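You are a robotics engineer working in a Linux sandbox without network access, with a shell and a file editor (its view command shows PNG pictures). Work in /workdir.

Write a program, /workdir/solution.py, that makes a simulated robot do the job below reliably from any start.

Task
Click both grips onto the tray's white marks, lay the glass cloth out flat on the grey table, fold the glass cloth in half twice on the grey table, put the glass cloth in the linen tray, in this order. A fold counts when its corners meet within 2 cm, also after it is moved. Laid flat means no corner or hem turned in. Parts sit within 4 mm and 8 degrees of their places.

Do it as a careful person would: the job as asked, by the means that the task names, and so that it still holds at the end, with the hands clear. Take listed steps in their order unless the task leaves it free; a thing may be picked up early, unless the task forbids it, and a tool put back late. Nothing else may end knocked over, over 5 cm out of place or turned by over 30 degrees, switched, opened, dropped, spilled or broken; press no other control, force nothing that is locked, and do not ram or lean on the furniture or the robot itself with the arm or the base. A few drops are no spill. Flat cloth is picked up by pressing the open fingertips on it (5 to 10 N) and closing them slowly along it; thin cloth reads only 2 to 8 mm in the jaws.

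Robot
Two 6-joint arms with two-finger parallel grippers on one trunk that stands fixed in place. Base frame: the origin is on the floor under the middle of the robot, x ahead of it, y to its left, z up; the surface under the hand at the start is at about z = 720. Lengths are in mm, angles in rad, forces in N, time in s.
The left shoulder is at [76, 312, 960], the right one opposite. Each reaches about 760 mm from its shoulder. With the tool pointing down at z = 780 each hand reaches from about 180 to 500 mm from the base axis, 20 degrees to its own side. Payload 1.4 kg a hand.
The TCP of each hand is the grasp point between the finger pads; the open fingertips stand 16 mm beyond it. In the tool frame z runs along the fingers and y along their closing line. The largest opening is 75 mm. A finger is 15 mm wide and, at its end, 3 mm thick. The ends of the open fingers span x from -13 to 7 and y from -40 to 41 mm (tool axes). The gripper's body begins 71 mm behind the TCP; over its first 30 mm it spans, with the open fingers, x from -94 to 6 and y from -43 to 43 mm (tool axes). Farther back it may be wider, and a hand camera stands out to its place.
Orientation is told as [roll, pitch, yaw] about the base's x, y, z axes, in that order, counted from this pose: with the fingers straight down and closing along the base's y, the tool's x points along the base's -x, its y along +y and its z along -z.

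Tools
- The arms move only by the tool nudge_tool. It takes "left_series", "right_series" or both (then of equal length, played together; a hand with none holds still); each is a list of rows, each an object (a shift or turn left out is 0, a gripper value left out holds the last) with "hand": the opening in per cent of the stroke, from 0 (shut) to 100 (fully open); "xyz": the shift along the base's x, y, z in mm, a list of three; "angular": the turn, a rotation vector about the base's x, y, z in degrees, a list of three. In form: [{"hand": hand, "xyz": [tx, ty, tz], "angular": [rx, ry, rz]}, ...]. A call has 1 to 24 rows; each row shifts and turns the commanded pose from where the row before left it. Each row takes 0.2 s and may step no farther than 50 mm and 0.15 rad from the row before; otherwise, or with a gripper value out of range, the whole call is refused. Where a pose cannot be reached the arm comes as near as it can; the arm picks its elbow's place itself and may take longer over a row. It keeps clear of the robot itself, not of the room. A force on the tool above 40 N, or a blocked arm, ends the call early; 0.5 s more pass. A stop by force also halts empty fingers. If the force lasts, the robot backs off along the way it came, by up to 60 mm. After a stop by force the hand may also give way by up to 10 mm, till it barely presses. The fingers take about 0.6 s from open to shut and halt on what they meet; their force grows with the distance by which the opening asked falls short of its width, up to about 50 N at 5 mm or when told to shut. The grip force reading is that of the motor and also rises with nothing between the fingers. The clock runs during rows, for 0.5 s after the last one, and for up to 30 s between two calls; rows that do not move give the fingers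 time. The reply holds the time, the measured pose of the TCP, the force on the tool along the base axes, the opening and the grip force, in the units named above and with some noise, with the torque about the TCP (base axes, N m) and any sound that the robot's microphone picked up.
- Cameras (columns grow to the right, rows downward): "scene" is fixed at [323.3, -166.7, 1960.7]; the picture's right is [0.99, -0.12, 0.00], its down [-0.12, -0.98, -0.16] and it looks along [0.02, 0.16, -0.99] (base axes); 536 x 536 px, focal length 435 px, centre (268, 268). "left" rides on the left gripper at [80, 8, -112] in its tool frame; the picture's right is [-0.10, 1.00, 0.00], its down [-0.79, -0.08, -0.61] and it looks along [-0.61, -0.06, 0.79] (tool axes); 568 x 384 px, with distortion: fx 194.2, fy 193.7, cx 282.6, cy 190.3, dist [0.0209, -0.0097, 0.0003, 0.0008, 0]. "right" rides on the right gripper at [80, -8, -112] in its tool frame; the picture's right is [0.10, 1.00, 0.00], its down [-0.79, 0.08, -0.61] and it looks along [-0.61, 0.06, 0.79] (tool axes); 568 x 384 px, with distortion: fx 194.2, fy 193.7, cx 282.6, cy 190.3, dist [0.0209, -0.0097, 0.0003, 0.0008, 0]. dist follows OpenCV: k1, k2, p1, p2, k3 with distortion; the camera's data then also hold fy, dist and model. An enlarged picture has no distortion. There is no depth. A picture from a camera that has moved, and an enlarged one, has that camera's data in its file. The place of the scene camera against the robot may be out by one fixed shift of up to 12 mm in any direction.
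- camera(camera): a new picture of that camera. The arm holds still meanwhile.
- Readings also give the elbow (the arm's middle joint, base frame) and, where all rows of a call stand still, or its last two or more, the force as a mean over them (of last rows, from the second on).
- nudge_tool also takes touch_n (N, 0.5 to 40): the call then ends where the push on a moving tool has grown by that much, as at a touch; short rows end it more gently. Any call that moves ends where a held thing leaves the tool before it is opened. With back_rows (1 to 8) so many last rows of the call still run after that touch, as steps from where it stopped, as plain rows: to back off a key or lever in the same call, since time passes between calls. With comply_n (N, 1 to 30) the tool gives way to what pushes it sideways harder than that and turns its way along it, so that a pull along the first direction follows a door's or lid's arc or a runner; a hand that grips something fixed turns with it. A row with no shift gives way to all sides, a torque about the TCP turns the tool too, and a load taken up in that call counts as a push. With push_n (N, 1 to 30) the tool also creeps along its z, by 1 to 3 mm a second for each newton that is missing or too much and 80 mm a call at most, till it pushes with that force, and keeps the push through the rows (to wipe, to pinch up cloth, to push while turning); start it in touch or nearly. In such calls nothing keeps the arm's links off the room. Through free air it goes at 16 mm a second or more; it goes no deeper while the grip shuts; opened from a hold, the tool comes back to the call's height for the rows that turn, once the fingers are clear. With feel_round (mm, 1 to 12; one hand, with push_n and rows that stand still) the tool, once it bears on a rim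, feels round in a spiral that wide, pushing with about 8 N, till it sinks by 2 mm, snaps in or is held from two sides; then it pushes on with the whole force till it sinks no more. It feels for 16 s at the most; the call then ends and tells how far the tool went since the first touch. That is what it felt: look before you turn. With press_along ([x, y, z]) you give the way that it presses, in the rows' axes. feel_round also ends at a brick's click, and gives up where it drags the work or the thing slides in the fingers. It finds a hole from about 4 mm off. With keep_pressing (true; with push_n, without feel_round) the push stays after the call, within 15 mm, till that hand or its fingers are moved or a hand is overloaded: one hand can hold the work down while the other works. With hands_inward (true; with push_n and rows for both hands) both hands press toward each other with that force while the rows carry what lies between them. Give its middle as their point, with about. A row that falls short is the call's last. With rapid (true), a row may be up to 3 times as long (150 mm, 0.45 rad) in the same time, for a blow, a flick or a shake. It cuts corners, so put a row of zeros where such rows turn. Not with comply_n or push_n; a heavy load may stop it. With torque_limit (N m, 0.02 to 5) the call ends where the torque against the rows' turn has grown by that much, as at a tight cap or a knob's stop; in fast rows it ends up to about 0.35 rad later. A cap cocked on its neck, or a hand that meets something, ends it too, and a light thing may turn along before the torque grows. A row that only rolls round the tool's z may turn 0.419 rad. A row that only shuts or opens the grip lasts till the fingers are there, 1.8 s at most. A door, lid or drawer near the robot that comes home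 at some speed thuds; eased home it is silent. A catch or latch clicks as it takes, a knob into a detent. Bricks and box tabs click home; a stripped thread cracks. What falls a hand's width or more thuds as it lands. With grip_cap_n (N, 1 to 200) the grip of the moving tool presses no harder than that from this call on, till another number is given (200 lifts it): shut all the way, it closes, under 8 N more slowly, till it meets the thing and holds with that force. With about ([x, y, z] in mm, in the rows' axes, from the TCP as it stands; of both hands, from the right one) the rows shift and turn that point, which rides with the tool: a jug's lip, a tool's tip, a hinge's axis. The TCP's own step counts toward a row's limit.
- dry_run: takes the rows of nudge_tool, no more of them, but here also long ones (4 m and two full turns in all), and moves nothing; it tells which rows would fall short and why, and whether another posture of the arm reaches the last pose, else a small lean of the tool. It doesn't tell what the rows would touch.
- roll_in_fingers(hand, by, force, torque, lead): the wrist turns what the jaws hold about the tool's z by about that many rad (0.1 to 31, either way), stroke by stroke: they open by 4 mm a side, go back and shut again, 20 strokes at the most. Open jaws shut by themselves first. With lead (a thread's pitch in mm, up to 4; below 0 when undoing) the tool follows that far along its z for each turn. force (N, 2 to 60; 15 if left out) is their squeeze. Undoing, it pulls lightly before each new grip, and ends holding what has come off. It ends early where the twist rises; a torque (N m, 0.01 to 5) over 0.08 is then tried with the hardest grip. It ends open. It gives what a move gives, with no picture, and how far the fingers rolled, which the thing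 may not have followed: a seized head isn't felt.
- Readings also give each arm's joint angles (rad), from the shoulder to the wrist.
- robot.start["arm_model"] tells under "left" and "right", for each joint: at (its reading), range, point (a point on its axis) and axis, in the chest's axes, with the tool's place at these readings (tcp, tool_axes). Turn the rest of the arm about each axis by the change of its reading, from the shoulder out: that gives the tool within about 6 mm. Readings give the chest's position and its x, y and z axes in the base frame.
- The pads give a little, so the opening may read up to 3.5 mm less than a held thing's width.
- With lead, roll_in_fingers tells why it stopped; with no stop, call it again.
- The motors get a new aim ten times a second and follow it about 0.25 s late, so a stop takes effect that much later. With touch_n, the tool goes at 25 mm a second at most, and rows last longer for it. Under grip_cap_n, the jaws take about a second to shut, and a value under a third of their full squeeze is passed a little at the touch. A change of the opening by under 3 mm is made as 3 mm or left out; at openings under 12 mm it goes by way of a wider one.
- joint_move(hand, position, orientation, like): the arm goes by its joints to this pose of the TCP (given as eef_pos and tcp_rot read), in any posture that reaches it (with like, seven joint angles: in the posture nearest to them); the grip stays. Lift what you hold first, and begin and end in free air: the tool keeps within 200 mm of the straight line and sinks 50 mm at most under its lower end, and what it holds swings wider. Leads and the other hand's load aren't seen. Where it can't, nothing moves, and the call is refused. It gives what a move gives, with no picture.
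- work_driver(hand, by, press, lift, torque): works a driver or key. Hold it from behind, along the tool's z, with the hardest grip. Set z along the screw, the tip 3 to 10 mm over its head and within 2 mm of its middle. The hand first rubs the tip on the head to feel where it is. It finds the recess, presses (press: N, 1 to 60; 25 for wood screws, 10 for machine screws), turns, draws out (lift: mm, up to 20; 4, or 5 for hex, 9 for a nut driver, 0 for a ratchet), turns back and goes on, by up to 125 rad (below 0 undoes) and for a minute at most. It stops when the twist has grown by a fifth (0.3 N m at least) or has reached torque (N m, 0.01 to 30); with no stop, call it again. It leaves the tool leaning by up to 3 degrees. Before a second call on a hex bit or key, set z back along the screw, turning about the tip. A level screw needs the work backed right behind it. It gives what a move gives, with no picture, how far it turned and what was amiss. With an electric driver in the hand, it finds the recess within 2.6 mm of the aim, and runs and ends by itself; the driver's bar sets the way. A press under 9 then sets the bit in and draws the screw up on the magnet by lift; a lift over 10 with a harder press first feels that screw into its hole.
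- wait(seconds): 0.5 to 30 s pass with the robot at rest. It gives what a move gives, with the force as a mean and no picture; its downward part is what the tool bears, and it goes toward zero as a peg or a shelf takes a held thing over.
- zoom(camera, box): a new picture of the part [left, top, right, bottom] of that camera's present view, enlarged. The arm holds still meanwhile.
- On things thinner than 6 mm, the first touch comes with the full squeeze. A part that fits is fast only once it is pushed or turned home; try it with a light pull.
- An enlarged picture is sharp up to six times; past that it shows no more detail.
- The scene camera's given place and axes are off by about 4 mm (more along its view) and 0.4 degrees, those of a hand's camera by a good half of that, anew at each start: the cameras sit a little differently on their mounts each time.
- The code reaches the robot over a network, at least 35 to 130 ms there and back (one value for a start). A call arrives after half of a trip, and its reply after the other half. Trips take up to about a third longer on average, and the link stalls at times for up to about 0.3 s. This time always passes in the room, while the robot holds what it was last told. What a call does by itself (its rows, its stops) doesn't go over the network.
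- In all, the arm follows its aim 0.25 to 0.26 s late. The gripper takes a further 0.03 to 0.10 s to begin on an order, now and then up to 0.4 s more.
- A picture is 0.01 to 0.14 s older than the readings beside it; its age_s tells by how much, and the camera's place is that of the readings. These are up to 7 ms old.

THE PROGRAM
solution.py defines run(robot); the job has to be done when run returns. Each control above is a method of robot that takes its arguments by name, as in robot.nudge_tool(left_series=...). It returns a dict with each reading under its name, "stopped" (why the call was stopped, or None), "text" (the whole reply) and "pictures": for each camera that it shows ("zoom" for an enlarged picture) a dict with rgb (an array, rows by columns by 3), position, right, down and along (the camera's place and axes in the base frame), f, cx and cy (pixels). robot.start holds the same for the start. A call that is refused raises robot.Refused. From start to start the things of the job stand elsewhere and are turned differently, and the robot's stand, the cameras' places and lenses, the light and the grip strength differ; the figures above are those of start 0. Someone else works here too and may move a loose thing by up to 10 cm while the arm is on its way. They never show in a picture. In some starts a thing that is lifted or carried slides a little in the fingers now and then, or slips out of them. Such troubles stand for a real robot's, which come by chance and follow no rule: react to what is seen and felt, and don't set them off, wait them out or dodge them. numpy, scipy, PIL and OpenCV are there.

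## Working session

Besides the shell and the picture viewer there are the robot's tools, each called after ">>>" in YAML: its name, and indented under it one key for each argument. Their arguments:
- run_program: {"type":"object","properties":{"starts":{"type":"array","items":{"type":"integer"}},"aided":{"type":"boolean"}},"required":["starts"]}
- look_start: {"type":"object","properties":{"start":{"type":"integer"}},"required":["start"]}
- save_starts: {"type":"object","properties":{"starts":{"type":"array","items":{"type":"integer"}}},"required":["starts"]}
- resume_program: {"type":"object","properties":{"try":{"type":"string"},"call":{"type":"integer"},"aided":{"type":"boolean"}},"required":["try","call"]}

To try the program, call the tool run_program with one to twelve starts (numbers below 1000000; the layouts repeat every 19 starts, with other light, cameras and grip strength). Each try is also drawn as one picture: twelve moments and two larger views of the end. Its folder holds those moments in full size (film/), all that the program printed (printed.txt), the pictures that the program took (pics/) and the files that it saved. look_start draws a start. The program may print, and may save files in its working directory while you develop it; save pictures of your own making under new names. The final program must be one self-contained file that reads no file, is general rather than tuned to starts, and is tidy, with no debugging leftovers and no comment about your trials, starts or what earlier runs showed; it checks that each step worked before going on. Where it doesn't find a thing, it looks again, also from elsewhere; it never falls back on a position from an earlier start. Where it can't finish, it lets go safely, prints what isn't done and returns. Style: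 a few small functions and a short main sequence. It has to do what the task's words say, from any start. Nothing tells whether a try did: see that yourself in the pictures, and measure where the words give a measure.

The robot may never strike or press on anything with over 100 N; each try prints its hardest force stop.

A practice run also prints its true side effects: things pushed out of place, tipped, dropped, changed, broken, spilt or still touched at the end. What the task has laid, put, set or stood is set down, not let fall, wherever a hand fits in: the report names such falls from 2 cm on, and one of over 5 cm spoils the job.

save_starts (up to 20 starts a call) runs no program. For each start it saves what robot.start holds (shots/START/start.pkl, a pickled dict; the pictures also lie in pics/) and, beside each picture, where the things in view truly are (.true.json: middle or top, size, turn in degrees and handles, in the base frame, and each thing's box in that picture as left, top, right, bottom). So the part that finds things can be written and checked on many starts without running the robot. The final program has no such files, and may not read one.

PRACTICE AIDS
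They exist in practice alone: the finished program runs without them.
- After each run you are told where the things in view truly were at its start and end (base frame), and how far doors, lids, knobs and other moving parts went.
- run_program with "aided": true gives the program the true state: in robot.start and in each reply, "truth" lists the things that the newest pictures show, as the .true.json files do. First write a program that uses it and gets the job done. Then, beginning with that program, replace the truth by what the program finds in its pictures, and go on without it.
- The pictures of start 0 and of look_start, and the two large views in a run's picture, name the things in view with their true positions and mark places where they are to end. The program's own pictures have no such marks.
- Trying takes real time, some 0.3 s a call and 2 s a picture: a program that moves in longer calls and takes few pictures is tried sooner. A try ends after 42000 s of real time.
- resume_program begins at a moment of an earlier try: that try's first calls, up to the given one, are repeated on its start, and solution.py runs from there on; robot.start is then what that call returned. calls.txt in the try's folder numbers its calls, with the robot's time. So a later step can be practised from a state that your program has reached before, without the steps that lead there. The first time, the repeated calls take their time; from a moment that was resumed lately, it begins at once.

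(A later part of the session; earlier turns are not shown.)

```bash
cd /workdir; ./st.py 163 | cut -c1-620
```

```text
163_start61 t 250.9 grips ; spread 0.41 h63 ; spread B00 w2.2 w2.7 0.94 h26 ; spread w2.7 w2.2 0.96 h26
163_start63 t 375.2 grips ; spread 0.4 h64 ; spread B01 w2.2 w2.1 0.98 h7 ; fold1 w2.2 w2.2 [-11,1,1][-8,5,2] 11/10 ; fold2 w5.6 [-5,63,-32][-6,76,-9] 71/77|10/30|79/70 ; uncurl [-4,51,-29][-4,71,-12] 59/72|14/24|62/70 ; slide [-7,49,-41][-2,65,-23] 64/69|9/25|68/66 ; stow w2.5 !the fingers do not hold all four layers. [-5,49,-43][-1,63,-24] 65/67|8/25|69/65 ; stow w2.5 !the fingers do not hold all four layers. [-5,48,-42][-1,62,-24] 64/66|8/25|68/64 ; stow ?
163_start64 t 370.4 grips ; spread 0.4 h57 ; spread B10 w1.8 w2.6 0.98 h6 ; fold1 w2.1 w2.1 [-17,-2,0][-8,2,3] 17/9 ; fold2 w3.9 [-5,-17,0][6,-11,-13] 18/18|16/15|20/19 ; uncurl [0,-18,0][12,-26,-2] 18/29|20/6|18/32 ; slide [-2,-16,9][11,-27,3] 18/29|21/9|19/32 ; stow w3.4 [-6,3,0][-9,-10,-4] 7/14|15/4|6/16 ; home [-6,3,0][-9,-10,-4] 7/14|15/4|6/16
163_start65 t 373.6 grips ; spread 0.42 h63 ; spread B01 w2.1 w2.1 0.98 h15 ; fold1 w2.1 w2.1 [-17,2,1][-11,3,2] 17/12 ; fold2 w4.5 [-3,11,-3][3,15,-12] 12/19|16/14|24/16 ; uncurl [-4,9,-2][4,13,-8] 10/16|19/13|21/17 ; slide [-3,3,-17][4,5,-23] 18/24|17/12|27/22 ; stow w3.6 [18,-1,3][20,-12,-5] 18/24|20/9|21/27 ; home [18,1,3][21,-10,-5] 18/24|19/8|21/26
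163_start67 t 382.6 grips ; spread 0.41 h64 ; spread B00 w2.1 w2.1 0.97 h7 ; fold1 w2.1 w2.1 [-13,5,1][-9,7,2] 14/12 ; fold2 w4.0 [0,7,-1][4,5,-11] 7/13|14/13|17/13 ; uncurl [0,6,-2][6,-3,-4] 6/8|14/8|8/13 ; slide [-1,4,-5][5,-5,-4] 6/8|14/8|10/13 ; stow w3.8 [16,-3,-1][10,-4,-5] 16/12|9/5|16/14 ; home [16,-2,-1][11,-5,-5] 16/13|9/5|17/14
163_start68 t 365.8 grips ; spread 0.41 h52 ; spread B00 w2.2 w2.7 0.97 h7 ; fold1 w2.2 w2.2 [-13,6,1][-9,7,2] 14/12 ; fold2 w3.5 [0,1,-1][2,4,-10] 1/11|12/14|15/12 ; uncurl [1,0,-2][4,1,-5] 2/6|12/10|10/14 ; slide [1,0,-3][3,-1,-8] 3/9|12/11|12/13 ; stow w3.8 [4,-5,0][8,-10,-6] 6/14|11/8|9/17 ; home [4,-4,0][8,-9,-6] 6/13|11/8|8/16
163_start70 t 480.2 grips ; spread 0.4 h66 ; spread B01 w2.0 w2.7 0.97 h26 ; spread w2.4 w2.0 0.98 h15 ; fold1 w2.0 w2.0 [-7,5,2][-9,4,1] 9/10 ; fold2 w4.1 [2,66,-9][-3,95,-7] 67/95|8/35|100/64 ; uncurl [-3,64,-10][-5,88,-7] 65/88|9/31|94/60 ; slide [-8,63,-20][-12,89,-15] 67/91|8/32|96/62 ; stow w2.4 !the fingers do not hold all four layers. [-6,64,-19][-12,90,-14] 67/92|8/33|98/62 ; stow w3.1 [459,71,3][444,52,-8] 464/447|5/22|448/464 ; home [416,51,58][414,27,37] 423/417|5/27|417/422
163_start71 t 371.8 grips ; spread 0.42 h56 ; spread B01 w2.4 w2.2 0.98 h16 ; fold1 w2.2 w2.2 [-12,3,1][-7,5,7] 12/11 ; fold2 w4.1 [-7,4,-2][-2,3,-12] 8/13|12/12|19/6 ; uncurl [-8,0,-2][-1,0,-10] 8/10|12/9|16/7 ; slide [-8,-1,-1][-1,-3,-10] 8/10|12/10|16/6 ; stow w4.1 [2,4,-1][4,-2,-10] 5/11|9/8|12/6 ; home [1,5,-1][3,-2,-10] 5/11|10/8|12/6
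163_start73 t 503.5 grips ; spread 0.39 h67 ; spread B11 w0.0 w0.0 w2.7 w3.1 0.95 h27 ; spread w2.0 w2.7 0.97 h11 ; fold1 w2.0 w2.0 [-7,3,1][-8,5,4] 8/10 ; fold2 w3.7 [-9,21,-35][-11,53,-8] 42/55|7/45|58/41 ; uncurl [-6,-7,1][-10,53,-9] 9/55|7/64|59/10 ; slide [-7,-7,1][-11,49,-18] 10/53|8/63|58/10 ; stow w3.1 [-3,25,0][257,106,-13] 25/278|8/279|285/19 ; home [-3,25,0][259,101,-13] 25/278|7/279|284/20
163_start76 t 312.2 grips ; spread 0.42 h55 ; spread B11 w2.0 w2.3 0.98 h7 ; fold1 w2.3 w2.3 [-7,5,2][-8,4,2] 9/9 ; fold2 w3.9 [-4,4,-1][-3,7,-14] 6/16|7/14|19/4 ; uncurl [-4,4,-1][-1,4,-6] 6/7|9/7|13/4 ; slide [-4,3,-2][-1,2,-6] 5/6|8/6|11/4 ; stow !the hand camera does not see things where the [-4,3,-2][-1,2,-6] 5/6|8/6|11/4 ; stow !the hand camera does not see things where the [-4,3,-2][-1,2,-6] 5/6|8/6|11/4 ; stow ?
163_start77 t 382.6 grips ; spread 0.42 h53 ; spread B00 w2.9 w2.2 0.97 h6 ; fold1 w2.5 w2.2 [-14,1,1][-6,3,2] 14/7 ; fold2 w4.3 [-7,-12,0][0,-8,-5] 14/9|13/8|16/13 ; uncurl [-6,-11,2][2,-12,-3] 13/13|13/6|16/14 ; slide [-6,-10,4][1,-13,-1] 12/13|13/7|16/14 ; stow w4.7 [-9,6,0][-7,-5,-3] 11/9|13/3|11/11 ; home [-9,6,0][-7,-5,-3] 11/9|13/3|11/11
163_start78 t 383.0 grips ; spread 0.42 h55 ; spread B11 w2.3 w2.1 0.99 h6 ; fold1 w2.7 w2.1 [-6,-2,2][-8,3,2] 7/9 ; fold2 w4.0 [23,56,-16][17,66,-7] 63/69|5/18|66/66 ; uncurl [15,5,4][14,6,-8] 16/17|5/9|14/18 ; slide [16,7,-1][15,5,-14] 17/21|6/10|18/20 ; stow w4.0 [9,-19,6][10,-19,-5] 22/22|6/6|20/22 ; home [11,-17,6][14,-16,-4] 21/22|6/6|21/21
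```

```bash
cd /workdir && ls && wc -l src/*.py
```

```text
__pycache__
b.sh
cl.sh
dev
gl.sh
kin_test.py
l.sh
lg.sh
m.png
m1.png
m2.sh
mk.sh
mm.sh
mont.py
nog.sh
pics
pk.py
pp.py
r1.sh
r3.sh
runs
s.sh
sec.sh
sh.sh
shots
sl.sh
solution.py
src
src_old10
src_old11
src_old12
src_old4
src_old5
src_old6
src_old7
src_old8
src_old9
st.py
start0
v.sh
x2.sh
x3.sh
x4.py
x5.py
   71 src/0_dev.py
  351 src/1_core.py
  140 src/2_vision.py
  267 src/3_tray.py
  106 src/4_see.py
  503 src/5_cloth.py
   73 src/6_main.py
 1511 total
```

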